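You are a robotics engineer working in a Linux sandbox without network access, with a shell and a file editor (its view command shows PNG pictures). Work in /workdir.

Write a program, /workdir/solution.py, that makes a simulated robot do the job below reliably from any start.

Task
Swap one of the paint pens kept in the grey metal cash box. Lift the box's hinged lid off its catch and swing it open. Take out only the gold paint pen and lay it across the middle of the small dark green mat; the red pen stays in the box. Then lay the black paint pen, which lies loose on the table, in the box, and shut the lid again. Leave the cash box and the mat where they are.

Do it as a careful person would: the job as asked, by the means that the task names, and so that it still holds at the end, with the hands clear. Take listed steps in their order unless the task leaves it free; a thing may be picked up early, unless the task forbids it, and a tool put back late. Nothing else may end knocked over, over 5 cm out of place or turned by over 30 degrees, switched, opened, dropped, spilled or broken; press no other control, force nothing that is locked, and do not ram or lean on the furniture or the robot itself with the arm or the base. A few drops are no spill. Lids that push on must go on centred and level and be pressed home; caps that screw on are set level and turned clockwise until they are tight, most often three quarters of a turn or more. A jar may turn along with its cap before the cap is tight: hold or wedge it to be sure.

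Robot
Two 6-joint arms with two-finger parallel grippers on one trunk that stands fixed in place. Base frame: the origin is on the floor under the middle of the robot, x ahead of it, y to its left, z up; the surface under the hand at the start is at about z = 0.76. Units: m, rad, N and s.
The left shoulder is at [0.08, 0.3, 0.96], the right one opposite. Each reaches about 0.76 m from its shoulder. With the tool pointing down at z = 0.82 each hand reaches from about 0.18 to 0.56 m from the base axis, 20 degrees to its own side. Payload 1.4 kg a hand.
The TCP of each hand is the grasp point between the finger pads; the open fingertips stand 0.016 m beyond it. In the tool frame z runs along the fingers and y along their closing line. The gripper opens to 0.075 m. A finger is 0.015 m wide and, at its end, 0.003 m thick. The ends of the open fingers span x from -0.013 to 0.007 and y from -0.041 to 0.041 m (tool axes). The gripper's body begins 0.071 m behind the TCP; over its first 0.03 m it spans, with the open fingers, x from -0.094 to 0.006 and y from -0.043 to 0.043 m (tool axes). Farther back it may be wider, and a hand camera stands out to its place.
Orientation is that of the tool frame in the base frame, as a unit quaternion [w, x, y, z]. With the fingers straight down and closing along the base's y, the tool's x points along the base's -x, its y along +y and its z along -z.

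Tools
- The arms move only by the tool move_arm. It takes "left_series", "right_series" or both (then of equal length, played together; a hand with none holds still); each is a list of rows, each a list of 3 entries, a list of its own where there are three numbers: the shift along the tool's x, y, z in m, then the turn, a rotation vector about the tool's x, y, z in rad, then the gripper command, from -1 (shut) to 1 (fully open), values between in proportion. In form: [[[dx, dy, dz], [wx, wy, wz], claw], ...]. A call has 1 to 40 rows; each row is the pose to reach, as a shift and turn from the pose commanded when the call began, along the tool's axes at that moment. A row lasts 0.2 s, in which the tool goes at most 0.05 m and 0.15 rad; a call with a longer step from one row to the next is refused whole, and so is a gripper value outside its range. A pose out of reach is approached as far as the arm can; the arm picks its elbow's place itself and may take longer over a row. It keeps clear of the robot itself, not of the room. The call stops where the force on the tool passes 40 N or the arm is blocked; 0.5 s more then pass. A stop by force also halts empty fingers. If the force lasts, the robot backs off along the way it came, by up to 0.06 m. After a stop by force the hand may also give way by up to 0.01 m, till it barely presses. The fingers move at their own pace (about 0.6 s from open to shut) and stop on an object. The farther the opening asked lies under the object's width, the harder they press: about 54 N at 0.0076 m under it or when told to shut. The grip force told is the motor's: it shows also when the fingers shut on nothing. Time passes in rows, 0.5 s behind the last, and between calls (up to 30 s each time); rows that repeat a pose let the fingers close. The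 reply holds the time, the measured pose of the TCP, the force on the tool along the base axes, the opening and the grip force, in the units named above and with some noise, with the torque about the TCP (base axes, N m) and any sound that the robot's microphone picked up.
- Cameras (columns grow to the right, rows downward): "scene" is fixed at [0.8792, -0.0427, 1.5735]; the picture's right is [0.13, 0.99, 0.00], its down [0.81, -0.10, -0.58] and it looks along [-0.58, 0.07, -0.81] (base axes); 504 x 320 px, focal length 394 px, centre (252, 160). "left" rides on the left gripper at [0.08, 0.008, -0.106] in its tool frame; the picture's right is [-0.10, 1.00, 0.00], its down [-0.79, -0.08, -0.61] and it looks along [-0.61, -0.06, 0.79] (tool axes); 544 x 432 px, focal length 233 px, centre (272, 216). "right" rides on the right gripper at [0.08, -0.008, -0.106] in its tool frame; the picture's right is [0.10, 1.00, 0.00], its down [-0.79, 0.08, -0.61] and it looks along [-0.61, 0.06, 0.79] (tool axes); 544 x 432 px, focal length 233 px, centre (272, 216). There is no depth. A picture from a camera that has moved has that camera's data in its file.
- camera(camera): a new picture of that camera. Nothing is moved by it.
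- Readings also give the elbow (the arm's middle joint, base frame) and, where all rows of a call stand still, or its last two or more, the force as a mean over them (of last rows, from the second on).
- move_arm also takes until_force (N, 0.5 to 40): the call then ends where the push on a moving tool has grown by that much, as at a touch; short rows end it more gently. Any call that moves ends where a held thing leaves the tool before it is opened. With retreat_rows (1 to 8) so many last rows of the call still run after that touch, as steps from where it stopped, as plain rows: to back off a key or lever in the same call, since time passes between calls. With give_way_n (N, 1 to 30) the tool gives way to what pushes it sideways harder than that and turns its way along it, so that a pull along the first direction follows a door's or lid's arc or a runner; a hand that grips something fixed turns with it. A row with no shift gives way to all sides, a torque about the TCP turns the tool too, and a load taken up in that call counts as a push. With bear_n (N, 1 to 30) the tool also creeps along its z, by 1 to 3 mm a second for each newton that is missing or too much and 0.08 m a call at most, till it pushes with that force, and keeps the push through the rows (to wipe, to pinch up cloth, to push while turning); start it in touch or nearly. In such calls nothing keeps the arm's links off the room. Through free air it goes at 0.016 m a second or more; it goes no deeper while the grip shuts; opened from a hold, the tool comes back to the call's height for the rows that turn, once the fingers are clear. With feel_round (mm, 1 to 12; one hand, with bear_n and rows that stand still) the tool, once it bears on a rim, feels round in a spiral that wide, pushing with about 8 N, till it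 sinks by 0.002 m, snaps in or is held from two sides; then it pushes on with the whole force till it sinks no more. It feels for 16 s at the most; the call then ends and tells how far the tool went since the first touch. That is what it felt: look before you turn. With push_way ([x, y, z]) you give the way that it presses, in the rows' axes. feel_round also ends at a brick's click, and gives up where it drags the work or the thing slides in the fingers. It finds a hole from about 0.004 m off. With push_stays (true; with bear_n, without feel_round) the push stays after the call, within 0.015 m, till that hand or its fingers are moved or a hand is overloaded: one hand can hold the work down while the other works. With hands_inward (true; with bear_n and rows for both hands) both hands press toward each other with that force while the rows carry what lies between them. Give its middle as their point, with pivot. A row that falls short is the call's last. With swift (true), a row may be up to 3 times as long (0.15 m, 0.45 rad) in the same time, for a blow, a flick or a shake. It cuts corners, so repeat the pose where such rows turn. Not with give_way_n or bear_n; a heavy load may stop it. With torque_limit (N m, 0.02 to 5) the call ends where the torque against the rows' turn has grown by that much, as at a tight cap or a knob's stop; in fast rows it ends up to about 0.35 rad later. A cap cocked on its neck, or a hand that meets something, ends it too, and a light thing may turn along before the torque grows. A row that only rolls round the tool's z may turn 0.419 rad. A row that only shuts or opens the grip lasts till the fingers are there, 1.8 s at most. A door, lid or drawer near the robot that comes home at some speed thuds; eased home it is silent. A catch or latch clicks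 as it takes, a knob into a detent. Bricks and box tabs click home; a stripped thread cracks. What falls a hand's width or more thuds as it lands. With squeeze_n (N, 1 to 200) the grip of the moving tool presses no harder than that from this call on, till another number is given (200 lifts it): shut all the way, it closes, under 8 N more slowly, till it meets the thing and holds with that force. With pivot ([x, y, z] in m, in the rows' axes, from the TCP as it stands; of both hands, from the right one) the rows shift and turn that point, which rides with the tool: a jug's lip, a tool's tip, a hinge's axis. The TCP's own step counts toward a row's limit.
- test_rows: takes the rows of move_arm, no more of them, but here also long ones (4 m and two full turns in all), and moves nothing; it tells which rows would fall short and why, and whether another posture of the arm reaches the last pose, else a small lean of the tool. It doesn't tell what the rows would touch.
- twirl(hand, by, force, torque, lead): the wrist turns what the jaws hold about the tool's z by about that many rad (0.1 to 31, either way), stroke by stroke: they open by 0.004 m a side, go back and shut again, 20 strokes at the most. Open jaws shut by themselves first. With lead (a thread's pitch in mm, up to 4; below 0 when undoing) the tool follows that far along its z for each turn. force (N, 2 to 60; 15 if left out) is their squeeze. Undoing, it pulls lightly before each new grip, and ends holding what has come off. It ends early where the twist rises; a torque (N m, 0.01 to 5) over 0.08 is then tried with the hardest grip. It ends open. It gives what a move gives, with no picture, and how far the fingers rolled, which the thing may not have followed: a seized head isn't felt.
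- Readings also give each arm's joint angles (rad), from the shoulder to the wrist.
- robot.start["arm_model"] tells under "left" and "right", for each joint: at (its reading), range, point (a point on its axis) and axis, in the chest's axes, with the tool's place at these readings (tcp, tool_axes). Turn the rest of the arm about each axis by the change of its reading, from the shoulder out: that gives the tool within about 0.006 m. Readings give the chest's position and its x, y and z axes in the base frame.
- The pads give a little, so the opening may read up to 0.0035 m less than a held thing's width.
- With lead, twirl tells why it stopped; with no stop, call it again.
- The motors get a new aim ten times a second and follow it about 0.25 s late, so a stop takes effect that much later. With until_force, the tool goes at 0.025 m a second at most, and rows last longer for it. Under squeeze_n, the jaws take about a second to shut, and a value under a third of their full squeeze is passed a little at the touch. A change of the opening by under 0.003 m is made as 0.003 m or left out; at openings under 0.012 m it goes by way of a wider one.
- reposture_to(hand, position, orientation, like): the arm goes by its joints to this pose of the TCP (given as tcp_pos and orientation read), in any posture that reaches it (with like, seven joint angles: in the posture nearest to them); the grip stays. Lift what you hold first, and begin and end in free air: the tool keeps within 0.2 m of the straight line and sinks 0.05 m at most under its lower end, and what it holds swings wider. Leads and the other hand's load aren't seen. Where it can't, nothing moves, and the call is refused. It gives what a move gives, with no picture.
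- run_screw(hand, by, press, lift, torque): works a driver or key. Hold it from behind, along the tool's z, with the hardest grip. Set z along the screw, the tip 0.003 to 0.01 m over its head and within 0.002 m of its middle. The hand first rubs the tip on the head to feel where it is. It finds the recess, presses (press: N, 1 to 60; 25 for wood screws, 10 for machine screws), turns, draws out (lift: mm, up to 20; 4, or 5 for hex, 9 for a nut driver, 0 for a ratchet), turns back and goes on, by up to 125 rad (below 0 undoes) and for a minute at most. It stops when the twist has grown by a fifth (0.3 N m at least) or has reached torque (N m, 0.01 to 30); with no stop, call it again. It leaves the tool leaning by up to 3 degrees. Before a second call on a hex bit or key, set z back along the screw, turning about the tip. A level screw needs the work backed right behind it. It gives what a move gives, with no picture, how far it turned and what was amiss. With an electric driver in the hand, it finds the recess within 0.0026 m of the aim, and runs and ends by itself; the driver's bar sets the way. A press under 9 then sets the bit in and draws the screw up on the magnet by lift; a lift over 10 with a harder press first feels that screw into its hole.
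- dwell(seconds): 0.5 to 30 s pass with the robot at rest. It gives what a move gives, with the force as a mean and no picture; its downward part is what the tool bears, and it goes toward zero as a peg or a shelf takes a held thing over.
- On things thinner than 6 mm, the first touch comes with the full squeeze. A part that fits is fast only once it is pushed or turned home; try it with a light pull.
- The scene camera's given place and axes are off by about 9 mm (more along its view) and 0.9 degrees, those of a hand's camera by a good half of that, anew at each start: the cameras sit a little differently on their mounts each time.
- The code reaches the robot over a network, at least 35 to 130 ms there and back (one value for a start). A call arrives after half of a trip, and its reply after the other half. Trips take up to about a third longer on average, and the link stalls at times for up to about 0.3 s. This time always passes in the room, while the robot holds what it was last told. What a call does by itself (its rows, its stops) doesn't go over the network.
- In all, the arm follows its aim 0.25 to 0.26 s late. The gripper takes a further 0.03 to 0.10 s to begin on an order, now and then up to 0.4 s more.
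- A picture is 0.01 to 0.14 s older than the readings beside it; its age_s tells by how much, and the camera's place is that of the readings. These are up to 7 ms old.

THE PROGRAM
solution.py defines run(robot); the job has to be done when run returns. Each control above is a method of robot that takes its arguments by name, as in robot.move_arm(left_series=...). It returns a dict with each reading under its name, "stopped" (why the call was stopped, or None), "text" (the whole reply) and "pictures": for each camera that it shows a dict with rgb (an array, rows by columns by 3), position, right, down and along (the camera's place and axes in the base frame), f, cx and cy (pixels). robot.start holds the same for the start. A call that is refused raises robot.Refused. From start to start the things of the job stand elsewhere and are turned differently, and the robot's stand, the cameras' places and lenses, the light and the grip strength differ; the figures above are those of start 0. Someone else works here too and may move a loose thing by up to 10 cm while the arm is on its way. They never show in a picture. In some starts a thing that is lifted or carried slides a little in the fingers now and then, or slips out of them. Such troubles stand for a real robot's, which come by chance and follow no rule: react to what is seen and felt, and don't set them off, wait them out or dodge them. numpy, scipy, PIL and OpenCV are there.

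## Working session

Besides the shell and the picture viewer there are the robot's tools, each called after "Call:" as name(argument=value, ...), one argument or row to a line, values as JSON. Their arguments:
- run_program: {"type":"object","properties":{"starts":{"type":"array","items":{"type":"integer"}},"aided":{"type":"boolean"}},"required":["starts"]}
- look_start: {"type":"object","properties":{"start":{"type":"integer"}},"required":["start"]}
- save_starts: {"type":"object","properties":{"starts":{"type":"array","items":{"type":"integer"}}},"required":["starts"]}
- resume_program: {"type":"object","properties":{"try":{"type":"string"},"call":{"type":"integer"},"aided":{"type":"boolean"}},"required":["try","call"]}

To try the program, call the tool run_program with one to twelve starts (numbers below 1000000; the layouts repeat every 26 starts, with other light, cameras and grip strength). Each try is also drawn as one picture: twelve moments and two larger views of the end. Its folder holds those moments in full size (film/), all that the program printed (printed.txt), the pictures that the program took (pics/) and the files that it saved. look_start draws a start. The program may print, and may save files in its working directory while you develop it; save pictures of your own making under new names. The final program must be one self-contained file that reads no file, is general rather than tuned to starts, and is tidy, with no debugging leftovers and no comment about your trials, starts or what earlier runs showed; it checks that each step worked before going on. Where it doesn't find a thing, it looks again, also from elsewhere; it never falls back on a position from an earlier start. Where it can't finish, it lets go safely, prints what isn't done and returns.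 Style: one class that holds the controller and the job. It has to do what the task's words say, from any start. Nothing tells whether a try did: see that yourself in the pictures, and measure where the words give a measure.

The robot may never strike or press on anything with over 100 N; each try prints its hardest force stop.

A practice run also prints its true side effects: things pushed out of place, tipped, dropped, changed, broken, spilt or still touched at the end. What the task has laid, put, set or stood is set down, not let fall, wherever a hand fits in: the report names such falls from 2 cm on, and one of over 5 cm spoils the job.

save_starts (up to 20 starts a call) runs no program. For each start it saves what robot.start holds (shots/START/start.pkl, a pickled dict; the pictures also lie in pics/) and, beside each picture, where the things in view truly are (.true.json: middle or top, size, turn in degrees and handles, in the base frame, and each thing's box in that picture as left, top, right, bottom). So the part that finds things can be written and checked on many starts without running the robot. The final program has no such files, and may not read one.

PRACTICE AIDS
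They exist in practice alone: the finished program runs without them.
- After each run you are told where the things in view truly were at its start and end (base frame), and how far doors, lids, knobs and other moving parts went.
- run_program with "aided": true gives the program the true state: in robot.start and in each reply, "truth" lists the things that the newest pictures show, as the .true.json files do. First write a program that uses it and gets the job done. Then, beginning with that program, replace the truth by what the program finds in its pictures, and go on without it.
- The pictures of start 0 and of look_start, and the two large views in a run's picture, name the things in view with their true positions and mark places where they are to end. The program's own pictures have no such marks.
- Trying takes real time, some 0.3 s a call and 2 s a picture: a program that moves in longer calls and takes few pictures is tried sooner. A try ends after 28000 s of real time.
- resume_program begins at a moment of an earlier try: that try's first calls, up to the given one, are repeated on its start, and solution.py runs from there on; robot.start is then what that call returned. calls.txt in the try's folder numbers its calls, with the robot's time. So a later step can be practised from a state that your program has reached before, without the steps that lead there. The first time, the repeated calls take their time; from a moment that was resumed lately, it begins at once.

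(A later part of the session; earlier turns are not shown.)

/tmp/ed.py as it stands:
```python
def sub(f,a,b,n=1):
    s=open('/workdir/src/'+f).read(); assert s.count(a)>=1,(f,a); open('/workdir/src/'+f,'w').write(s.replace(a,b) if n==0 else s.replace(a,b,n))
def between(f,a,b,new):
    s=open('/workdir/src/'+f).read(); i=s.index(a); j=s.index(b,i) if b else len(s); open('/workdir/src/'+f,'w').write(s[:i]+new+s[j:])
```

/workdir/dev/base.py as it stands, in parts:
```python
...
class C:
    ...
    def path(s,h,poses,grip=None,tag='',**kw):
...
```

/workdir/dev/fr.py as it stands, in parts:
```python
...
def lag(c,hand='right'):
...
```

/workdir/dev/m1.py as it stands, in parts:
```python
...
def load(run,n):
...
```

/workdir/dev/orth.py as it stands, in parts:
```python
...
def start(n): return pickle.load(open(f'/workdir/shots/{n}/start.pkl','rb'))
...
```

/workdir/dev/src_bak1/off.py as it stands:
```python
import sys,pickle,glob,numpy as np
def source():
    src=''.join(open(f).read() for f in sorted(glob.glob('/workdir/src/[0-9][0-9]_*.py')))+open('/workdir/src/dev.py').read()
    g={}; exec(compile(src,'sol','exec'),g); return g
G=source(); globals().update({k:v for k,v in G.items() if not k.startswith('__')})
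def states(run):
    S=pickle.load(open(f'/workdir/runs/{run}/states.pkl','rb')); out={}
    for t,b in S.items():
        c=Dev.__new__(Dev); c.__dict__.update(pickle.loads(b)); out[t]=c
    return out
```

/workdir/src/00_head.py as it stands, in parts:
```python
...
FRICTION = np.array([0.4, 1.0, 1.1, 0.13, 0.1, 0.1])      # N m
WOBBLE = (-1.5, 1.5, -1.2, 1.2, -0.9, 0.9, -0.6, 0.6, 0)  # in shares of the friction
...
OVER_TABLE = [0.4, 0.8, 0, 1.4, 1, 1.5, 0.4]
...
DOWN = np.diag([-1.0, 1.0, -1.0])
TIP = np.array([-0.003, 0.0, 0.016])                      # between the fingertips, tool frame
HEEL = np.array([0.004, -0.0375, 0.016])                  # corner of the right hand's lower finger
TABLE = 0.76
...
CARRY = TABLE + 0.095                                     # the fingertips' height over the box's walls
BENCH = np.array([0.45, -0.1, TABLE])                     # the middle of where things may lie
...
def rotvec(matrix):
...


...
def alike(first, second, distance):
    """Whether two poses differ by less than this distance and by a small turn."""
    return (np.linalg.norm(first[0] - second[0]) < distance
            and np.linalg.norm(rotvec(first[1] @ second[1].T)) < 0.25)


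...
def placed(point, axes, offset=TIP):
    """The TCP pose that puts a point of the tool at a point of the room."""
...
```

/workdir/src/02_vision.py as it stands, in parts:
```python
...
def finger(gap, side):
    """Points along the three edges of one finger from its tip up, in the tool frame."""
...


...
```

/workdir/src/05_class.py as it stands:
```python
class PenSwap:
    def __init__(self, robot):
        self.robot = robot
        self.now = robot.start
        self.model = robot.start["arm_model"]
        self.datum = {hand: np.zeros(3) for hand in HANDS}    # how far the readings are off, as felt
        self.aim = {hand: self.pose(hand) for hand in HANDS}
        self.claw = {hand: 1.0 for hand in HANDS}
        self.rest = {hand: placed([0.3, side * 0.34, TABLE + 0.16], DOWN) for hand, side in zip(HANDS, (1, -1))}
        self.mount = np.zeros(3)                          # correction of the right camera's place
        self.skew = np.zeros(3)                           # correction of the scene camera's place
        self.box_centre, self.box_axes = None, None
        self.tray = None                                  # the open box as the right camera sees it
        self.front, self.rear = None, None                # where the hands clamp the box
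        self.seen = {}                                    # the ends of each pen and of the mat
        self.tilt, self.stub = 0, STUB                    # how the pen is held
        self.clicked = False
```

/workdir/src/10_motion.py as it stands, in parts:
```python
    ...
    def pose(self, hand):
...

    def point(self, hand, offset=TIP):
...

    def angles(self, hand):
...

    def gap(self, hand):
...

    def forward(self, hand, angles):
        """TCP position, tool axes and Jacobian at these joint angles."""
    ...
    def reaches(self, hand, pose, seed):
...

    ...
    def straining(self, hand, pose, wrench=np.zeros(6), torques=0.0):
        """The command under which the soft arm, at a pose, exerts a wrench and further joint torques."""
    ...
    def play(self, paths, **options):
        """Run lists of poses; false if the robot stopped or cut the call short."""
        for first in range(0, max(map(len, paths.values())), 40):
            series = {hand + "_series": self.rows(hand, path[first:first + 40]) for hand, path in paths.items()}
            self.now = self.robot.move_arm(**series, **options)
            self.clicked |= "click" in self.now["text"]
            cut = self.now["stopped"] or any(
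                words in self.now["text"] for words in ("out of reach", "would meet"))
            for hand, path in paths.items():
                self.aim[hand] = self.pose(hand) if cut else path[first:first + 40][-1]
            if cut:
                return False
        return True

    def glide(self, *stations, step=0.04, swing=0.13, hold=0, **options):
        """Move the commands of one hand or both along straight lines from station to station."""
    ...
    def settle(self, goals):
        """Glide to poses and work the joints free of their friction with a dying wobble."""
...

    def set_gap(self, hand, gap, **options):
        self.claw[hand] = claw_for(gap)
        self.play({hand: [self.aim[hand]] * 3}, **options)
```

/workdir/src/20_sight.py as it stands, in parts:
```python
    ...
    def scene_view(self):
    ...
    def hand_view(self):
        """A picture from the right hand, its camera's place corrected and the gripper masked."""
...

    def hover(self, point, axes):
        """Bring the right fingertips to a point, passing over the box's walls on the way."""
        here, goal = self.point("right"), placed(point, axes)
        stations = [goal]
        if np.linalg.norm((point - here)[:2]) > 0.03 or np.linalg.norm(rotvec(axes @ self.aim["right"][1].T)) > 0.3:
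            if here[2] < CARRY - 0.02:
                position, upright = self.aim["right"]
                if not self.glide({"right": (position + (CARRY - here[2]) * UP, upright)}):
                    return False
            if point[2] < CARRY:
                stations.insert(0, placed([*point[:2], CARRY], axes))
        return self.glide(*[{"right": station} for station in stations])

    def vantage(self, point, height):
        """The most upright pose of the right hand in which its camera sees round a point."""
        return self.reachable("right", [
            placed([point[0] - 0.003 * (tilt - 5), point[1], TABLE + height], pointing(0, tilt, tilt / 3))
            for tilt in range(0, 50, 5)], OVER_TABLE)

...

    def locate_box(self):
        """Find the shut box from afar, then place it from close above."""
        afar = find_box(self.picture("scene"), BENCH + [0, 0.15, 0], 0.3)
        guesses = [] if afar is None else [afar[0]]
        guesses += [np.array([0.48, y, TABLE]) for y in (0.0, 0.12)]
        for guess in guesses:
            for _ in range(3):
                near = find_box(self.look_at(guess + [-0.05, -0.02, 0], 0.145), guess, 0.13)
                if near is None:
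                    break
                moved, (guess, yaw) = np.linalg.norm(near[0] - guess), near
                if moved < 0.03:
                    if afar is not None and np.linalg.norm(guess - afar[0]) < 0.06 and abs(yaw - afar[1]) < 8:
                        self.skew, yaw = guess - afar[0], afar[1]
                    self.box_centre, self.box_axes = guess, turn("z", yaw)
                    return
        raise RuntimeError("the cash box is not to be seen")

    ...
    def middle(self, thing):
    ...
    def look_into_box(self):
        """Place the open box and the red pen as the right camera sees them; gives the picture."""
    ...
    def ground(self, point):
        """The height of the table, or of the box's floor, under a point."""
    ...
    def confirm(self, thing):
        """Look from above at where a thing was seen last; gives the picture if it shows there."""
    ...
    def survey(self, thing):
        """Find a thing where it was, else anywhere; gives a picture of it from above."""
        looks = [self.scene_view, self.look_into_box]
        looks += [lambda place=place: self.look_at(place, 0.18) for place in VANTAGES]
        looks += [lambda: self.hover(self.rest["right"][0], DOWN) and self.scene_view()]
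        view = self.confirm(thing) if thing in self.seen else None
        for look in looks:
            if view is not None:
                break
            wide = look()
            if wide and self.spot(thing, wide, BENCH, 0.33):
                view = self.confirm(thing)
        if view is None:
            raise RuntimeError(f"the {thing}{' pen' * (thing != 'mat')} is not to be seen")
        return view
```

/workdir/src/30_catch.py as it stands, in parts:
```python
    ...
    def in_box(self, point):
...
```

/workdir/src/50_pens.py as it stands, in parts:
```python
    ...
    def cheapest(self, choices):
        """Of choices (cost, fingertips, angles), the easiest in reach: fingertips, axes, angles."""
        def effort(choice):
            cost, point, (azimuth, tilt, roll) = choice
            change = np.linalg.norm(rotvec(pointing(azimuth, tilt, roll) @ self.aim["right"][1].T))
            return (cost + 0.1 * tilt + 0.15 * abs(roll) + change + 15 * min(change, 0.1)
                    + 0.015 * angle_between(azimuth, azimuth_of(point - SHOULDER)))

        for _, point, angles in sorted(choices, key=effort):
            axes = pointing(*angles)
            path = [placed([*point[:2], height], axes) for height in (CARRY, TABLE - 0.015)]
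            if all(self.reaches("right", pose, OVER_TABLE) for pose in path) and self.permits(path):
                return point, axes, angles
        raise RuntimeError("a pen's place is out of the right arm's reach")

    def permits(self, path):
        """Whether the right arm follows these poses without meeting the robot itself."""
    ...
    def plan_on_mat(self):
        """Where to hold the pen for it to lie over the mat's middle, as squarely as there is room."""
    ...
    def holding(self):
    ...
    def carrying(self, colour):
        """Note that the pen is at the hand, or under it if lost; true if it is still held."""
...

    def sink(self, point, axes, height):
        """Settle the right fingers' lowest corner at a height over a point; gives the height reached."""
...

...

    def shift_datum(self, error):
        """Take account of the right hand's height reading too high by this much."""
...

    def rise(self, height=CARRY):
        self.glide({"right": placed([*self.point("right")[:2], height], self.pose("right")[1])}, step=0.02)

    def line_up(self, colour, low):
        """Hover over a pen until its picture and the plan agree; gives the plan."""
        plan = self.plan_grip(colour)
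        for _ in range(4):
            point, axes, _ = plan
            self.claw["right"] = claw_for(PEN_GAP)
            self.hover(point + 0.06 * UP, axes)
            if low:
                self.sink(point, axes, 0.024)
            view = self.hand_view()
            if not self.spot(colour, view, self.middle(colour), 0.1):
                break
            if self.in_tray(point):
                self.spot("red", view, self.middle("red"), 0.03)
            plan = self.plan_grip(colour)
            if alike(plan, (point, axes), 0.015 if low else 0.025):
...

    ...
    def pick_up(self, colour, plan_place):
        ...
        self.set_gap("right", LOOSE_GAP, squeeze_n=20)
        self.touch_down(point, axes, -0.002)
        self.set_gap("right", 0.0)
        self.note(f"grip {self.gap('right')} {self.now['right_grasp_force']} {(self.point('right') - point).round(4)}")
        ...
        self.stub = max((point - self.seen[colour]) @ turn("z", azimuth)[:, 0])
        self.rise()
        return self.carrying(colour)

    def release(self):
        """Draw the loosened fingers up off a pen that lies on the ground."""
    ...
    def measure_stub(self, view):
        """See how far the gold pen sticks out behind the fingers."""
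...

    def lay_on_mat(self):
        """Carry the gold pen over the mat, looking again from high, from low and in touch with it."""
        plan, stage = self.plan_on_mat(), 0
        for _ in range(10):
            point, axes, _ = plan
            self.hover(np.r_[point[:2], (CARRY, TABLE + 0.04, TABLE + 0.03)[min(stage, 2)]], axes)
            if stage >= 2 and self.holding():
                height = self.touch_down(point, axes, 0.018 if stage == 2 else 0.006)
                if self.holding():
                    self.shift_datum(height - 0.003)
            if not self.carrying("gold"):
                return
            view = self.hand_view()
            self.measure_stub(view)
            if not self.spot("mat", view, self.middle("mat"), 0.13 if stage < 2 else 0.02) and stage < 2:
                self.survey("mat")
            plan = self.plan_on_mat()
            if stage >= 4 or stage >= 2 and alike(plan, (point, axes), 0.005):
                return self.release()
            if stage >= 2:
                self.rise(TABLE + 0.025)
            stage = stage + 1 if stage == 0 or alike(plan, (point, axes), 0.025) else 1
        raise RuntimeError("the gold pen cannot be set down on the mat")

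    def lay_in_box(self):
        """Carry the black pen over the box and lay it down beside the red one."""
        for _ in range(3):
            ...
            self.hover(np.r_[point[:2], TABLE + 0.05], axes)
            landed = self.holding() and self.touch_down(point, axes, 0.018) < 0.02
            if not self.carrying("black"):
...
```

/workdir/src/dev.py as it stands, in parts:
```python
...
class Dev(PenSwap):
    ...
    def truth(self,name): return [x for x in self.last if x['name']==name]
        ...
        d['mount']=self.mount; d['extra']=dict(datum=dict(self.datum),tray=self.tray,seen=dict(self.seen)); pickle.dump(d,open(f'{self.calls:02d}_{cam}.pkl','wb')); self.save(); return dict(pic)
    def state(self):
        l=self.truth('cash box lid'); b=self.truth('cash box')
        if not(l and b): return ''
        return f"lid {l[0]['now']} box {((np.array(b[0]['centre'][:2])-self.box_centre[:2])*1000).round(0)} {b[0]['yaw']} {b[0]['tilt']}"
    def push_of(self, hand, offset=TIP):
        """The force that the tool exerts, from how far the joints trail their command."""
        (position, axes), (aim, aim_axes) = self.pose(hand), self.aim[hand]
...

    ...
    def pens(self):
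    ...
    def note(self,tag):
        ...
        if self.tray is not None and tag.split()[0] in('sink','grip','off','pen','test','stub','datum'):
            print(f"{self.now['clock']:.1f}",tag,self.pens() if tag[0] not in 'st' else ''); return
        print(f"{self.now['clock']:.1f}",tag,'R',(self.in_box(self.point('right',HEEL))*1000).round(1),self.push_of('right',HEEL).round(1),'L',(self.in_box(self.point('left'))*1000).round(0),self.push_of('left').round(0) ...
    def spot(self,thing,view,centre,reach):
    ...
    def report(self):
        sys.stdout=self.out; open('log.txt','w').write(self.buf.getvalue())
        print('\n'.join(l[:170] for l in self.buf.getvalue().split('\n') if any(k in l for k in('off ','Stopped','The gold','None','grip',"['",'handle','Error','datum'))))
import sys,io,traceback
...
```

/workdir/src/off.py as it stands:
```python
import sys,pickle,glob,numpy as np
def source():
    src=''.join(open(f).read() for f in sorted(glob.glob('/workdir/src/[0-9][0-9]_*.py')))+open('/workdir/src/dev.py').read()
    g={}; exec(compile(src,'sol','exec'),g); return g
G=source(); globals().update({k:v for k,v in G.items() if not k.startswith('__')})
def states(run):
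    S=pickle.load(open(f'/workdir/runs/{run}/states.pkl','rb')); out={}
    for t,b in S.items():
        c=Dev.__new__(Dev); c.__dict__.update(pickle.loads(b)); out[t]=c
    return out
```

```bash
cd /workdir/dev; cat > b1.py <<'E'
import sys; sys.path[:0]=['/workdir/dev','/workdir/src']
from off import *
for run in sys.argv[1:]:
    S=states(run); first=None; prev=None; print(run)
    for t,c in S.items():
        b=c.truth('cash box'); l=c.truth('cash box lid')
        if not b: continue
        p=np.r_[np.array(b[0]['centre'][:2])*1000,b[0]['yaw']]
        if first is None: first=prev=p
        if np.abs(p-prev).max()>1.5:
            print(f'  {t:.1f}',(p-first).round(),'lid',l[0]['now'] if l else None,'R',(c.in_box(c.point('right',HEEL))*1000).round(),c.push_of('right',HEEL).round(),'L',(c.in_box(c.point('left'))*1000).round(),c.push_of('left').round()); prev=p
E
python b1.py 052_start1 052_start20 050_start18 050_start25 050_start1 049_start10 2>&1 | cut -c1-150; grep -n "clamp\|sweep" ../runs/052_start20/log.txt | cut -c1-150 | tail -22
```

```text
052_start1
  10.8 [ 2. -1.  0.] lid -0.0 R [ -14. -143.  102.] [ 1. -0.  2.] L [-14. 143. 116.] [0. 0. 1.]
  27.5 [2. 1. 1.] lid -0.0 R [-12. -85.  56.] [0. 0. 3.] L [-16.  84.  38.] [ 0. -1.  0.]
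  38.9 [ 4. -1.  2.] lid 12.0 R [  1. -66.  94.] [-1. -0.  2.] L [-16.  82.  36.] [ 0. -2.  1.]
  55.1 [6. 5. 3.] lid 96.0 R [-14. 106. 206.] [ 0.  1. -1.] L [-19. 132. 186.] [ 1. -0. -0.]
  281.1 [4. 1. 2.] lid 9.9 R [-19. -50.  94.] [-0. -2.  2.] L [-24.  62. 193.] [ 2. -2. -2.]
  289.3 [3. 4. 1.] lid 9.5 R [-19. -51.  93.] [-0. -2.  3.] L [ -5.   7. 106.] [ 1. -0. -3.]
  291.0 [ 7. 10.  1.] lid 13.5 R [-19. -51.  94.] [-0. -2.  3.] L [  0.  19. 113.] [-0.  2.  6.]
052_start20
  33.4 [9. 1. 0.] lid 15.6 R [  2. -71.  85.] [-2. -1.  3.] L [-16.  88.  37.] [ 1. -2.  0.]
  248.9 [ 7. -3.  0.] lid 10.8 R [-16. -54.  82.] [-2. -3. -1.] L [-20.  60. 193.] [ 2. -1. -2.]
  257.2 [ 9. -1. -1.] lid 9.3 R [-15. -56.  78.] [-2. -3.  1.] L [ -2.   2. 106.] [ 4. -1. -7.]
  258.8 [13.  3. -2.] lid 13.3 R [-15. -56.  81.] [-2. -2. -0.] L [  3.  11. 114.] [0. 2. 5.]
  263.1 [12.  5. -2.] lid -0.0 R [ -15. -142.   66.] [-2. -2. -2.] L [ 0. -1. 93.] [ 1.  0. -1.]
  267.7 [14. -1. -1.] lid -0.0 R [ -15. -142.   66.] [-2. -2. -2.] L [ 2.  3. 94.] [ 2. -1. -4.]
050_start18
Traceback (most recent call last):
  File "/workdir/dev/b1.py", line 11, in <module>
    print(f'  {t:.1f}',(p-first).round(),'lid',l[0]['now'] if l else None,'R',(c.in_box(c.point('right',HEEL))*1000).round(),c.push_of('right',HEEL).r
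                                                                                        ~~~~~~~^^^^^^^^^^^^^^
  File "sol", line 279, in point
  File "sol", line 276, in pose
AttributeError: 'Dev' object has no attribute 'datum'
7:17.8 clamp (2.8, 0, 0) R [-17.5 -89.9  46.9] [0.4 1.2 0.4] L [-17.  93.  38.] [ 0. -3.  0.] lid -0.0 box [8. 4.] 0.0 0
8:18.6 clamp (2.8, 0, 0) R [-17.3 -85.1  47.1] [0.6 1.3 0.6] L [-17.  93.  38.] [ 0. -3. -0.] lid -0.0 box [8. 4.] 0.0 0
9:19.4 clamp (2.8, 0, 0) R [-18.2 -81.2  47.3] [0.6 1.6 0.3] L [-17.  93.  38.] [ 0. -3. -0.] lid -0.0 box [8. 4.] 0.0 0
10:20.2 clamp (2.8, 0, 0) R [-18.1 -81.1  47.1] [ 0.8  3.5 -0.4] L [-16.  93.  38.] [ 0. -3. -0.] lid -0.0 box [8. 4.] 0.0 0
11:21.0 clamp (5.0, 0, 0) R [-18.4 -80.4  47.4] [ 0.9  5.8 -0.4] L [-16.  92.  38.] [ 0. -5. -0.] lid -0.0 box [8. 4.] 0.0 0
12:22.0 clamp (0, 0, 0) R [-16.  -89.6  44.1] [ 0.6  0.3 -0.3] L [-15.  87.  38.] [ 0. -0.  0.] lid -0.0 box [ 8. -2.] 0.0 0
13:23.2 clamp (0, 4.5, 0) R [-14.  -88.9  48.5] [0.5 0.5 2.8] L [-15.  87.  38.] [ 0. -0.  0.] lid -0.0 box [ 8. -2.] 0.0 0
14:23.9 clamp (0, 4.5, 0) R [-13.7 -88.2  52.1] [0.3 0.  2.7] L [-15.  87.  38.] [ 0. -0.  0.] lid -0.0 box [ 8. -2.] 0.0 0
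15:24.8 clamp (0, 4.5, 0) R [-12.5 -88.2  57.5] [0.1 0.  2.4] L [-15.  87.  38.] [ 0. -0.  0.] lid 0.1 box [ 8. -2.] 0.0 0
16:25.5 clamp (0, 4.5, 0) R [-12.9 -88.4  57.8] [ 0.1 -0.1  3. ] L [-15.  87.  38.] [ 0. -0.  0.] lid 0.0 box [ 8. -2.] 0.0 0
17:26.9 clamp (7.5, 3.5, 0) R [-14.4 -86.1  57.7] [-0.1  7.8  1.8] L [-15.  86.  39.] [ 0. -7. -1.] lid 0.0 box [ 8. -2.] 0.0 0
18:28.0 clamp (15.0, 3.5, 0) R [-15.7 -84.5  58.6] [-0.2 14.7  2.2] L [-16.  84.  37.] [ -1. -14.  -1.] lid 0.0 box [ 8. -2.] 0.0 0
19:29.8 clamp (15, 3, 20) R [-15.6 -81.2  60. ] [ 1.7 17.4  0.6] L [-16.  84.  35.] [ -0. -15.  -1.] lid 1.6 box [ 9. -1.] 0.0 0
20:33.4 clamp (1.0, 4.5, 41) R [  2.3 -71.2  85.1] [-1.5 -0.5  2.6] L [-16.  88.  37.] [ 1. -2.  0.] lid 15.6 box [17. -1.] 0.0 0
21:35.4 clamp (2.0, 2.5, 25) R [ -9.7 -69.8  89.7] [-0.7  0.9  2.2] L [-16.  88.  38.] [ 0. -2.  1.] lid 15.1 box [17. -2.] 0.0 0
22:37.2 clamp (1.5, 2.5, 5) R [-13.8 -70.5  84.1] [-0.1  1.9  3.2] L [-16.  88.  38.] [ 0. -2.  1.] lid 10.9 box [17. -2.] 0.0 0
23:49.1 sweep right 89 R [-13.1 104.8 206.2] [ 0.1  1.  -0.7] L [-20. 132. 188.] [ 0. -0. -0.] lid 95.2 box [17.  0.] 0.0 0
24:51.7 sweep left 116 R [-13.1 104.9 206.4] [ 0.2  1.2 -0.6] L [-21. 172. 167.] [-1.  0.  1.] lid 105.0 box [17.  0.] 0.0 0
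192:245.3 sweep left 68 R [ -7.9  36.4 183.7] [-0.4  2.2 -2.2] L [-20.  61. 193.] [ 2. -1. -2.] lid 59.9 box [17. -1.] 0.0 0
193:248.9 sweep right 22 R [-16.1 -53.7  81.8] [-1.7 -2.8 -0.6] L [-20.  60. 193.] [ 2. -1. -2.] lid 10.8 box [15. -5.] 0.0 0
195:258.8 sweep left 18.05262555402043 R [-14.7 -55.8  80.8] [-1.8 -2.1 -0.4] L [  3.  11. 114.] [0. 2. 5.] lid 13.3 box [21.  1.] -2.0 0
197:263.1 sweep left 0 R [ -14.7 -141.7   65.6] [-2.  -2.  -2.4] L [ 0. -1. 93.] [ 1.  0. -1.] lid -0.0 box [20.  3.] -2.0 0
```

```bash
cd /workdir/dev; cat > b2.py <<'E'
from fr import *
run=sys.argv[1]
for t,c in states(run).items():
    if float(sys.argv[2])<t<float(sys.argv[3]):
        out=f'{t:.1f}'
        for h,o in (('right',HEEL),('left',TIP)):
            a=c.in_box(c.aim[h][0]+c.aim[h][1]@o)*1000; p=c.in_box(c.point(h,o))*1000
            out+=f' {h[0]} aim {a.round()} at {p.round()} lag {(lag(c,h)*1000).round()}'
        print(out,c.state()[:10])
E
python b2.py 052_start20 236 270; sed -n '/def under_lid/,/def behind/p' ../src/40_lid.py | head -3;  tail -22 ../runs/052_start20/calls.txt | cut -c1-150
```

```text
238.9 r aim [-13.  22. 187.] at [ -9.  19. 167.] lag [  5. -42. -12.  47. -15.   1.] l aim [-20. 173. 168.] at [-19. 174. 168.] lag [ 1.  0.  3. -2. -3.  2.] lid 105.0 
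239.7 r aim [-13.  44. 196.] at [ -8.  36. 183.] lag [ 13. -23. -31.  70. -10.  -3.] l aim [-20. 173. 168.] at [-19. 174. 168.] lag [ 1. -0.  4. -3. -2.  3.] lid 105.0 
245.3 r aim [-13.  44. 196.] at [ -8.  36. 184.] lag [ 13. -22. -28.  65.  -8.  -2.] l aim [-20.  60. 194.] at [-20.  61. 193.] lag [  8. -10.   8. -11.  14.   7.] lid 59.9 b
248.9 r aim [-13. -52. 113.] at [-16. -54.  82.] lag [ -2. -68. -21.  69. -22. -17.] l aim [-20.  60. 194.] at [-20.  60. 193.] lag [  7.  -9.   7. -11.  14.   6.] lid 10.8 b
250.9 r aim [-13. -52. 113.] at [-16. -54.  82.] lag [ -2. -68. -21.  69. -21. -17.] l aim [ -0.  19. 160.] at [ -1.  20. 160.] lag [  4.   9. -11.  10.   4.   6.] lid 10.8 b
253.7 r aim [-13. -52. 113.] at [-16. -54.  82.] lag [ -1. -66. -21.  63. -22. -14.] l aim [  0.  12. 125.] at [ -0.  13. 126.] lag [ 3.  2. -0. -3.  1.  2.] lid 10.8 b
255.2 r aim [-13. -52. 113.] at [-15. -56.  78.] lag [ -0. -67. -22.  51. -30.  -7.] l aim [-9.  8. 89.] at [ -5.   8. 104.] lag [  4.  30.  16. -21.   3.   5.] lid 9.6 bo
257.2 r aim [-13. -52. 113.] at [-15. -56.  78.] lag [ -0. -65. -23.  47. -32.  -3.] l aim [-9.  8. 89.] at [ -2.   2. 106.] lag [ -1.  29.  17.  -1.  17. -11.] lid 9.3 bo
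258.8 r aim [-13. -52. 113.] at [-15. -56.  81.] lag [  2. -66. -23.  65. -24.  -9.] l aim [ 21.  15. 134.] at [  3.  11. 114.] lag [-13. -28.   1. -62.  12.   1.] lid 13.3 b
260.5 r aim [ -15. -141.   85.] at [ -14. -141.   65.] lag [  0. -61. -11.  89. -19. -30.] l aim [ 21.  15. 134.] at [  3.  11. 114.] lag [-12. -28.   1. -62.  13.   1.] lid 13.3 b
263.1 r aim [ -15. -141.   85.] at [ -15. -142.   66.] lag [  1. -61. -11.  87. -17. -30.] l aim [ 8. -3. 94.] at [ 0. -1. 93.] lag [  5.  20. -21. -12.  21.  -1.] lid -0.0 b
266.3 r aim [ -15. -141.   85.] at [ -15. -142.   66.] lag [  1. -60. -12.  87. -17. -30.] l aim [ 0. -0. 85.] at [ 0.  0. 93.] lag [ 5. 23. -2. -7. 10. -1.] lid -0.0 b
267.7 r aim [ -15. -141.   85.] at [ -15. -142.   66.] lag [  1. -60. -12.  87. -17. -30.] l aim [ 0. -0. 85.] at [ 2.  3. 94.] lag [  3.  23.  -2.  -5. -13.   3.] lid -0.0 b
268.7 r aim [ -15. -141.   85.] at [ -15. -142.   66.] lag [  1. -60. -12.  87. -17. -30.] l aim [  0.  -0. 135.] at [ -2.   5. 128.] lag [  3.  -7. -18.  12. -11.   2.] lid -0.0 b
269.7 r aim [ -24. -179.  123.] at [ -20. -181.  106.] lag [  8. -61. -17. 111.  -9. -31.] l aim [-23.  -0. 198.] at [-23.   2. 190.] lag [  5. -12. -12.  11.   1.   4.] lid -0.0 b
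    def under_lid(self, angle):
        """The right hand's pose with its lower finger bearing the lid from inside."""
        share = np.clip((angle - PROPPED) / 30, 0, 1)
195 229.6 s move_arm
196 231.2 s move_arm
197 232.8 s move_arm
198 234.1 s move_arm
199 235.1 s move_arm
200 235.2 s camera
201 238.9 s move_arm
202 239.7 s move_arm
203 245.3 s move_arm
204 248.9 s move_arm
205 250.9 s move_arm
206 253.7 s move_arm
207 255.2 s move_arm
208 257.2 s move_arm
209 258.8 s move_arm
210 260.5 s move_arm
211 263.1 s move_arm
212 266.3 s move_arm
213 267.7 s move_arm
214 268.7 s move_arm
215 269.7 s move_arm
216 272.9 s move_arm
```

```bash
cd /workdir/dev; cat > b3.py <<'E'
from fr import *
run=sys.argv[1]
for t,c in states(run).items():
    if float(sys.argv[2])<t<float(sys.argv[3]):
        P,A=c.pose('right'); print(f'{t:.1f}',((c.aim['right'][0]-P)*1000).round(),(rotvec(c.aim['right'][1]@A.T)*1000).round(),c.angles('right').round(2),((c.forward('right',c.angles('right'))[0]-P)*1000).round(),c.now['right_wrist_force'])
E
python b3.py 052_start20 226 241; python b3.py 052_start20 33 62; python b3.py 052_start1 262 282;  python - <<'E'
import pickle
print(pickle.load(open('/workdir/shots/0/start.pkl','rb'))['arm_model']['right']['range'])
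E
```

```text
226.8 [-12.  -6.  -4.] [-46.  33.  20.] [0.85 1.11 0.   0.93 0.75 1.77 0.88] [-0.  0. -1.] [0.3, 1.6, 3.0]
229.6 [-9. -4.  2.] [-34.  30.  20.] [0.85 1.1  0.   0.93 0.76 1.78 0.88] [-0.  1. -1.] [-7.7, -7.4, 1.5]
231.2 [-9. -5.  1.] [-41.  31.  21.] [0.85 1.1  0.   0.93 0.76 1.78 0.88] [ 0. -0. -1.] [-4.0, -4.7, 1.8]
232.8 [-0.  3. 24.] [-2. -3.  8.] [0.85 1.04 0.   0.81 0.94 1.77 0.89] [ 0. -0. -1.] [2.4, 2.7, -2.7]
234.1 [-0.  4. 24.] [ 2. -7. 10.] [0.84 1.04 0.   0.71 1.04 1.77 0.89] [ 0.  0. -0.] [0.0, 0.1, -2.3]
235.1 [-5.  3. 19.] [-3.  0. 18.] [0.94 0.92 0.   0.91 1.01 1.79 0.95] [-0. -0. -1.] [7.6, 11.0, 1.3]
238.9 [-4.  3. 20.] [ 5. -6. 21.] [ 0.61  0.89  0.    1.64 -0.98  0.84  1.57] [ 0. -0. -0.] [4.3, 3.0, -1.0]
239.7 [-5.  8. 13.] [-11.  10.  24.] [ 0.64  0.89  0.    1.58 -0.94  0.86  1.57] [-0.  0. -0.] [-3.4, -3.8, 0.4]
33.4 [ 0.  9. 16.] [ 36. -34.  14.] [ 0.76  0.58  0.    1.93 -0.45  1.61  0.7 ] [0. 0. 0.] [0.6, -2.2, -1.7]
35.4 [ 0.  9. 13.] [ 48. -28.  32.] [ 0.6   0.61  0.    1.91 -0.47  1.1   0.82] [-0.  0.  0.] [1.0, -0.8, 0.2]
37.2 [ 1.  9. 16.] [ 54. -47.  32.] [ 0.5   0.78  0.    1.81 -0.56  0.77  1.14] [-0.  0.  0.] [-5.0, -3.7, 0.0]
38.4 [ 2.  9. 16.] [ 52. -47.  29.] [ 0.5   0.78  0.    1.81 -0.56  0.77  1.14] [-0.  0.  0.] [-3.8, -3.7, 0.5]
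43.1 [ 2.  9. 15.] [ 53. -46.  28.] [ 0.5   0.78  0.    1.81 -0.56  0.76  1.14] [-1.  0.  0.] [-4.0, -4.5, -0.1]
49.1 [ 0.  3. -6.] [-8.  9.  1.] [ 0.74  0.99  0.    1.27 -0.73  0.95  1.57] [ 1. -0.  1.] [-5.8, -5.8, 0.2]
51.7 [ 1.  3. -6.] [-8. 12. -2.] [ 0.74  0.99  0.    1.27 -0.73  0.94  1.57] [ 0. -0.  1.] [-4.2, -3.6, 0.9]
52.9 [-2. -3.  7.] [ 8. -6.  7.] [ 0.62  0.86  0.    1.62 -0.93  0.83  1.57] [ 0. -0.  0.] [6.4, 5.0, -2.5]
56.3 [-0. -0. -4.] [-11.   1.   6.] [0.95 0.91 0.   0.84 1.09 1.78 0.94] [-0.  0. -0.] [-1.2, -3.3, -0.3]
57.2 [-0. -0. -3.] [-11.   1.   6.] [0.95 0.91 0.   0.84 1.09 1.78 0.94] [-0.  0. -0.] [-4.3, -4.7, -0.6]
59.3 [-1. -1.  3.] [ 6. -0.  0.] [0.69 0.59 0.   1.41 1.15 1.58 0.69] [-0.  1.  0.] [3.1, 3.0, -0.6]
61.0 [ 2. -1. -3.] [-6. -2. -4.] [0.64 0.79 0.   1.03 1.14 1.62 0.64] [-1.  0. -0.] [4.8, 4.4, 1.8]
263.2 [2. 1. 1.] [11. -1.  1.] [0.71 1.11 0.   0.9  0.81 1.87 0.68] [-0. -0.  5.] [2.0, 0.9, -0.1]
264.8 [ 0.  1. -4.] [-6. 10.  1.] [0.7  1.05 0.   0.65 1.1  1.86 0.68] [-0. -1.  6.] [-2.1, -1.8, -0.8]
266.4 [-0. -1. -1.] [ 1.  5. -1.] [0.69 0.92 0.   0.79 1.17 1.67 0.68] [0. 0. 6.] [5.1, 4.8, 2.7]
270.7 [ 0. -3.  8.] [ 11. -14.   0.] [ 0.39  0.88  0.    1.59 -0.92  0.6   1.58] [ 0. -0.  1.] [4.6, 2.5, 0.2]
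271.6 [0. 2. 4.] [ 4. -2.  0.] [ 0.42  0.88  0.    1.55 -0.88  0.63  1.58] [-0.  0. -0.] [-1.6, -0.7, -0.7]
277.3 [0. 2. 4.] [ 6. -2. -2.] [ 0.42  0.88  0.    1.55 -0.88  0.63  1.58] [ 0.  0. -0.] [-1.3, -0.9, -0.7]
281.1 [ 5. -2. 19.] [ 21. -32.   6.] [ 0.27  0.86  0.    1.7  -0.56  0.53  1.16] [ 0. -0. -1.] [-1.0, 2.2, -6.7]
[[-2.58309, 3.01942], [-1.53589, 2.05949], [0.0, 0.0], [0.03491, 3.05433], [-1.53589, 1.53589], [0.03491, 3.10669], [-2.05949, 2.05949]]
```

```bash
cd /workdir/dev; grep -v "test " ../runs/052_start20/log.txt | sed -n '/^191/,/pen laid/p;/^19[0-9].*sink/,/pen laid/p' | uniq | cut -c1-150 | tail -18; python b3.py 052_start20 204 227; python - <<'E'
import sys; sys.path[:0]=['/workdir/src']
from off import *
S=states('052_start20')
for t in (231.2,232.8):
    c=S[min(S,key=lambda k:abs(k-t))]; print(c.now['text'][:700]); print([k for k in c.now])
E
```

```text
    198.3 ["right hand out of reach, approached as far as the arm can: row 3 (row 3: the arm would meet the robot's body; short by 0.01 m and 0.035 ra
198.3 sink 0.0040 [-0.002  -0.0028 -0.0002] 
    201.1 ["right hand out of reach, approached as far as the arm can: row 3 (row 3: the arm would meet the robot's body; short by 0.021 m and 0.052 r
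201.1 sink -0.0020 [-0.0037 -0.0038  0.0026] 
    202.3 ["right hand out of reach, approached as far as the arm can: row 3 (row 3: the arm would meet the robot's body; short by 0.014 m and 0.035 r
202.3 sink -0.0060 [-0.003  -0.0039  0.0059] 
    203.5 ["right hand out of reach, approached as far as the arm can: row 3 (row 3: the arm would meet the robot's body; short by 0.017 m and 0.052 r
203.5 sink 0.0009 [-0.003  -0.004  -0.0011] 
205.4 grip 0.0119 21.5 [-0.0028  0.0001  0.0034] pen[459, -7, 8]/-87.0/90 mat[456, -14, 1]/-91.0/0 pen[335, -32, 6]/-91.0/90 pen[495, 152, 10]/-90.0/9
    plan [428. 117. 768.] [(-6.6, [-1.0, 20.0, 6.0])]
212.8 sink 0.0180 [ 0.0039 -0.0009 -0.0137] 
215.7 sink 0.0140 [ 0.0055 -0.0008 -0.0111] 
218.4 sink 0.0100 [ 0.0074  0.0034 -0.0068] 
221.2 sink 0.0060 [ 0.0099  0.0042 -0.0033] 
224.0 sink 0.0020 [0.0107 0.0056 0.001 ] 
226.8 sink -0.0020 [0.012  0.0062 0.0048] 
229.6 sink 0.0038 [ 0.009   0.0038 -0.0013] 
231.2 pen laid pen[459, -7, 8]/-87.0/90 mat[456, -14, 1]/-91.0/0 pen[460, 123, 10]/-91.0/90 pen[495, 151, 10]/-90.0/90
205.4 [-0. -4. -0.] [-18.   2.   1.] [0.86 0.51 0.   2.05 0.37 1.84 0.88] [-0. -0. -1.] [-3.0, -2.6, 11.2]
207.0 [ 2.  3. 22.] [ 1. -6. 16.] [0.86 0.34 0.   1.95 0.64 1.84 0.9 ] [-0.  0. -0.] [-0.4, -1.8, -3.3]
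208.1 [ 2.  2. 22.] [-1. -4. 16.] [0.86 0.31 0.   1.91 0.71 1.84 0.9 ] [-0. -0. -1.] [0.5, -0.9, -3.5]
210.1 [-4.  0.  4.] [-19.  16.  22.] [0.85 1.06 0.   0.87 0.88 1.78 0.88] [-0.  0. -1.] [-3.6, -2.8, 1.4]
212.8 [-4.  1. 14.] [-12.   8.  16.] [0.85 1.1  0.   0.92 0.8  1.78 0.88] [-0.  0. -1.] [8.4, 9.5, -1.3]
215.7 [-5.  1. 11.] [-14.  10.  16.] [0.85 1.11 0.   0.91 0.8  1.78 0.88] [-0.  0. -1.] [3.9, 6.0, 1.7]
218.4 [-7. -3.  7.] [-29.  26.  22.] [0.85 1.1  0.   0.92 0.77 1.78 0.88] [-0.  0. -1.] [-0.9, -0.3, 0.4]
221.2 [-10.  -4.   4.] [-41.  29.  20.] [0.85 1.1  0.   0.93 0.75 1.77 0.88] [ 0. -0. -1.] [-4.4, -5.7, 2.6]
224.0 [-10.  -5.  -1.] [-46.  35.  18.] [0.85 1.1  0.   0.94 0.74 1.77 0.88] [-0.  1. -0.] [6.1, 8.4, 2.6]
226.8 [-12.  -6.  -4.] [-46.  33.  20.] [0.85 1.11 0.   0.93 0.75 1.77 0.88] [-0.  0. -1.] [0.3, 1.6, 3.0]
clock: 231.2
left_tcp_pos: [0.4298, 0.336, 0.9337]
left_orientation: [0.463, 0.328, 0.802, -0.187]
left_wrist_force: [0.5, -1.0, 0.2]
left_mean force: [-0.12, -0.46, 0.2]
left_torque: [0.03, 0.0, 0.03]
left_finger_gap: 0.0038
left_grasp_force: 0.1
left_joint angles: [-0.405, 0.066, 0.0, 2.182, 0.307, 0.646, -0.881]
left_elbow: [0.0949, 0.315, 1.223]
right_tcp_pos: [0.4291, 0.1203, 0.7845]
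right_orientation: [0.189, 0.033, 0.979, 0.068]
right_wrist_force: [-4.0, -4.7, 1.8]
right_mean force: [-4.92, -5.33, 1.9]
right_torque: [0.02, 0.0, 0.0]
right_finger_gap: 0.0217
right_grasp_force: 0.1
right_joint angles: [0.85, 1.105, 0.0, 0.929, 0.757, 1.775, 0.881]
right_elbow: [0.2288, -0.108, 1.079]
ri
['stopped', 'text', 'clock', 'left_tcp_pos', 'left_orientation', 'left_wrist_force', 'left_mean force', 'left_torque', 'left_finger_gap', 'left_grasp_force', 'left_joint angles', 'left_elbow', 'right_tcp_pos', 'right_orientation', 'right_wrist_force', 'right_mean force', 'right_torque', 'right_finger_gap', 'right_grasp_force', 'right_joint angles', 'right_elbow', "right joints allow a turn about the tool's z of", 'chest position', 'chest axes', 'truth']
clock: 232.8
left_tcp_pos: [0.4298, 0.336, 0.9337]
left_orientation: [0.463, 0.328, 0.802, -0.187]
left_wrist_force: [-1.2, -0.8, 0.3]
left_torque: [0.04, -0.01, -0.01]
left_finger_gap: 0.0038
left_grasp_force: 0.0
left_joint angles: [-0.405, 0.066, 0.0, 2.182, 0.307, 0.646, -0.881]
left_elbow: [0.0949, 0.315, 1.223]
right_tcp_pos: [0.4293, 0.1177, 0.8444]
right_orientation: [0.188, 0.037, 0.979, 0.068]
right_wrist_force: [2.4, 2.7, -2.7]
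right_torque: [0.07, -0.05, 0.0]
right_finger_gap: 0.022
right_grasp_force: 0.1
right_joint angles: [0.846, 1.044, 0.0, 0.806, 0.942, 1.773, 0.887]
right_elbow: [0.224, -0.1139, 1.093]
right joints allow a turn about the tool's z of: [1.047, -2.967]
chest p
['stopped', 'text', 'clock', 'left_tcp_pos', 'left_orientation', 'left_wrist_force', 'left_torque', 'left_finger_gap', 'left_grasp_force', 'left_joint angles', 'left_elbow', 'right_tcp_pos', 'right_orientation', 'right_wrist_force', 'right_torque', 'right_finger_gap', 'right_grasp_force', 'right_joint angles', 'right_elbow', "right joints allow a turn about the tool's z of", 'chest position', 'chest axes', 'truth']
```

```bash
cd /workdir/dev; python - <<'E'
from ed import *
between('10_motion.py','            cut = self.now["stopped"]','        return True\n','''            short = "out of reach" in self.now["text"]
            self.adrift |= short
            cut = short or self.now["stopped"]
            for hand, path in paths.items():
                self.aim[hand] = self.pose(hand) if cut else path[first:first + 40][-1]
            if cut:
                return False
''')
sub('10_motion.py','''    def set_gap(''','''    def realign(self):
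        """After a row that fell short, learn in free air where the right hand is commanded to."""
        if self.adrift:
            self.adrift = False
            self.settle({"right": self.aim["right"]})
            self.aim["right"] = self.pose("right")

    def set_gap(''')
sub('05_class.py','''        self.claw =''','''        self.adrift = False                               # whether the commands in self.aim are in doubt
        self.claw =''')
between('20_sight.py','    def hover(','    def vantage(','''    def rise(self, height=CARRY):
        """Draw the right fingertips straight up to a height."""
        self.glide({"right": placed([*self.point("right")[:2], height], self.pose("right")[1])}, step=0.02)
        self.realign()

    def hover(self, point, axes):
        """Bring the right fingertips to a point, passing over the box's walls on the way."""
        stations = [placed(point, axes)]
        here = self.point("right")
        if not alike(([*here[:2], point[2]], self.aim["right"][1]), (point, axes), 0.035):
            if here[2] < CARRY - 0.02:
                self.rise()
            if point[2] < CARRY:
                stations.insert(0, placed([*point[:2], CARRY], axes))
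        self.glide(*[{"right": station} for station in stations])
        self.realign()

''')
sub('00_head.py','np.linalg.norm(first[0] - second[0])','np.linalg.norm(np.subtract(first[0], second[0]))')
between('20_sight.py','        looks += [lambda: self.hover(','        view = self.confirm(thing) if','        looks += [self.clear_view]\n')
sub('20_sight.py','''    def locate_box(''','''    def clear_view(self):
        """A picture of the scene with the right hand out of the way."""
        self.hover(self.rest["right"][0] + DOWN @ TIP, DOWN)
        return self.scene_view()

    def locate_box(''')
sub('20_sight.py','''            wide = look()
            if wide and self.spot(thing, wide, BENCH, 0.33):''','''            if self.spot(thing, look(), BENCH, 0.33):''')
between('50_pens.py','    def rise(','    def line_up(','')
between('50_pens.py','            path = [placed([*point[:2], height]','                return point, axes, angles','''            high, low = (placed([*point[:2], height], axes) for height in (CARRY, TABLE - 0.01))
            if all(self.reaches("right", pose, OVER_TABLE) for pose in (high, low)) and self.permits(
                    [high] + [self.straining("right", low, torques=share * FRICTION) for share in WOBBLE[:2]]):
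''')
between('50_pens.py','    def sink(','    def shift_datum(','''    def over(self, point, axes, height):
        """The right hand's pose with its fingers' lowest corner at a height over the ground at a point."""
        corners = np.r_[finger(self.gap("right"), -1), finger(self.gap("right"), 1)] @ axes.T
        return np.r_[(point - axes @ TIP)[:2], self.ground(point) + height - corners[:, 2].min()], axes

    def sink(self, point, axes, height):
        """Settle at a height over a point; gives the height reached."""
        goal = self.over(point, axes, height)
        self.settle({"right": goal})
        self.note(f"sink {height:.4f} {(self.pose('right')[0] - goal[0]).round(4)}")
        return height + self.pose("right")[0][2] - goal[0][2]

    def touch_down(self, point, axes, height):
        """Sink by short steps from a height until the hand bears; gives the height at which it does."""
        for wanted in np.arange(height, -0.03, -0.004):
            reached = self.sink(point, axes, wanted)
            if reached > wanted + 0.004:
                return reached
        raise RuntimeError("the right hand does not find the table")

''')
sub('50_pens.py','        self.touch_down(point, axes, -0.002)\n','        self.sink(point, axes, self.touch_down(point, axes, -0.004) + 0.0005)\n')
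between('50_pens.py','    def lay_on_mat(','    def lay_in_box(','''    def lay_on_mat(self):
        """Carry the gold pen over the mat, looking again from ever lower, and lay it down."""
        plan, stage = self.plan_on_mat(), 0
        for _ in range(12):
            point, axes, _ = plan
            self.hover(np.r_[point[:2], TABLE + 0.04 if stage else CARRY], axes)
            if stage == 2 and self.holding():
                height = self.touch_down(point, axes, 0.018)
                self.shift_datum(height - 0.003 if self.holding() else 0)
                self.rise(TABLE + 0.025)
            if stage >= 2:
                self.sink(point, axes, 0.009)
            if not self.carrying("gold"):
                return
            view = self.hand_view()
            self.measure_stub(view)
            if not self.spot("mat", view, self.middle("mat"), 0.13) and stage < 2:
                self.survey("mat")
            plan = self.plan_on_mat()
            if stage >= 2 and alike(plan, (point, axes), 0.002 * stage):
                self.glide({"right": self.over(point, axes, -0.001)}, step=0.005)
                return self.release()
            stage = stage + 1 if alike(plan, (point, axes), 0.025) else 1
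        raise RuntimeError("the gold pen cannot be set down on the mat")

''')
between('50_pens.py','            landed = self.holding()','            self.rise()\n            self.look_into_box()','''            height = self.holding() and self.touch_down(point, axes, 0.018)
            if not self.carrying("black"):
                return
            if height < 0.02:
                self.sink(point, axes, height)
                return self.release()
''')
between('dev.py','    def state(self):','    def push_of','''    def state(self):
        l=self.truth('cash box lid'); b=self.truth('cash box')
        if not(l and b): return ''
        self.first=getattr(self,'first',np.array(b[0]['centre'][:2]))
        return f"lid {l[0]['now']} box {((np.array(b[0]['centre'][:2])-self.box_centre[:2])*1000).round(0)} moved {((b[0]['centre'][:2]-self.first)*1000).round()} {b[0]['yaw']} {b[0]['tilt']}"
''')
sub('dev.py',"print(f\"{self.now['clock']:.1f}\",tag,self.pens()","if tag[:4]!='test' or 'short' in tag: print(f\"{self.now['clock']:.1f}\",tag[:30] if tag[0]=='t' else tag,self.pens()")
sub('dev.py',"else ''); return","else '')\n            return")
sub('dev.py',"'handle','Error','datum'","'handle','Error','shut R'")
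E
cd ../src; ./mk.sh t11.py
```

```text
(no output)
```

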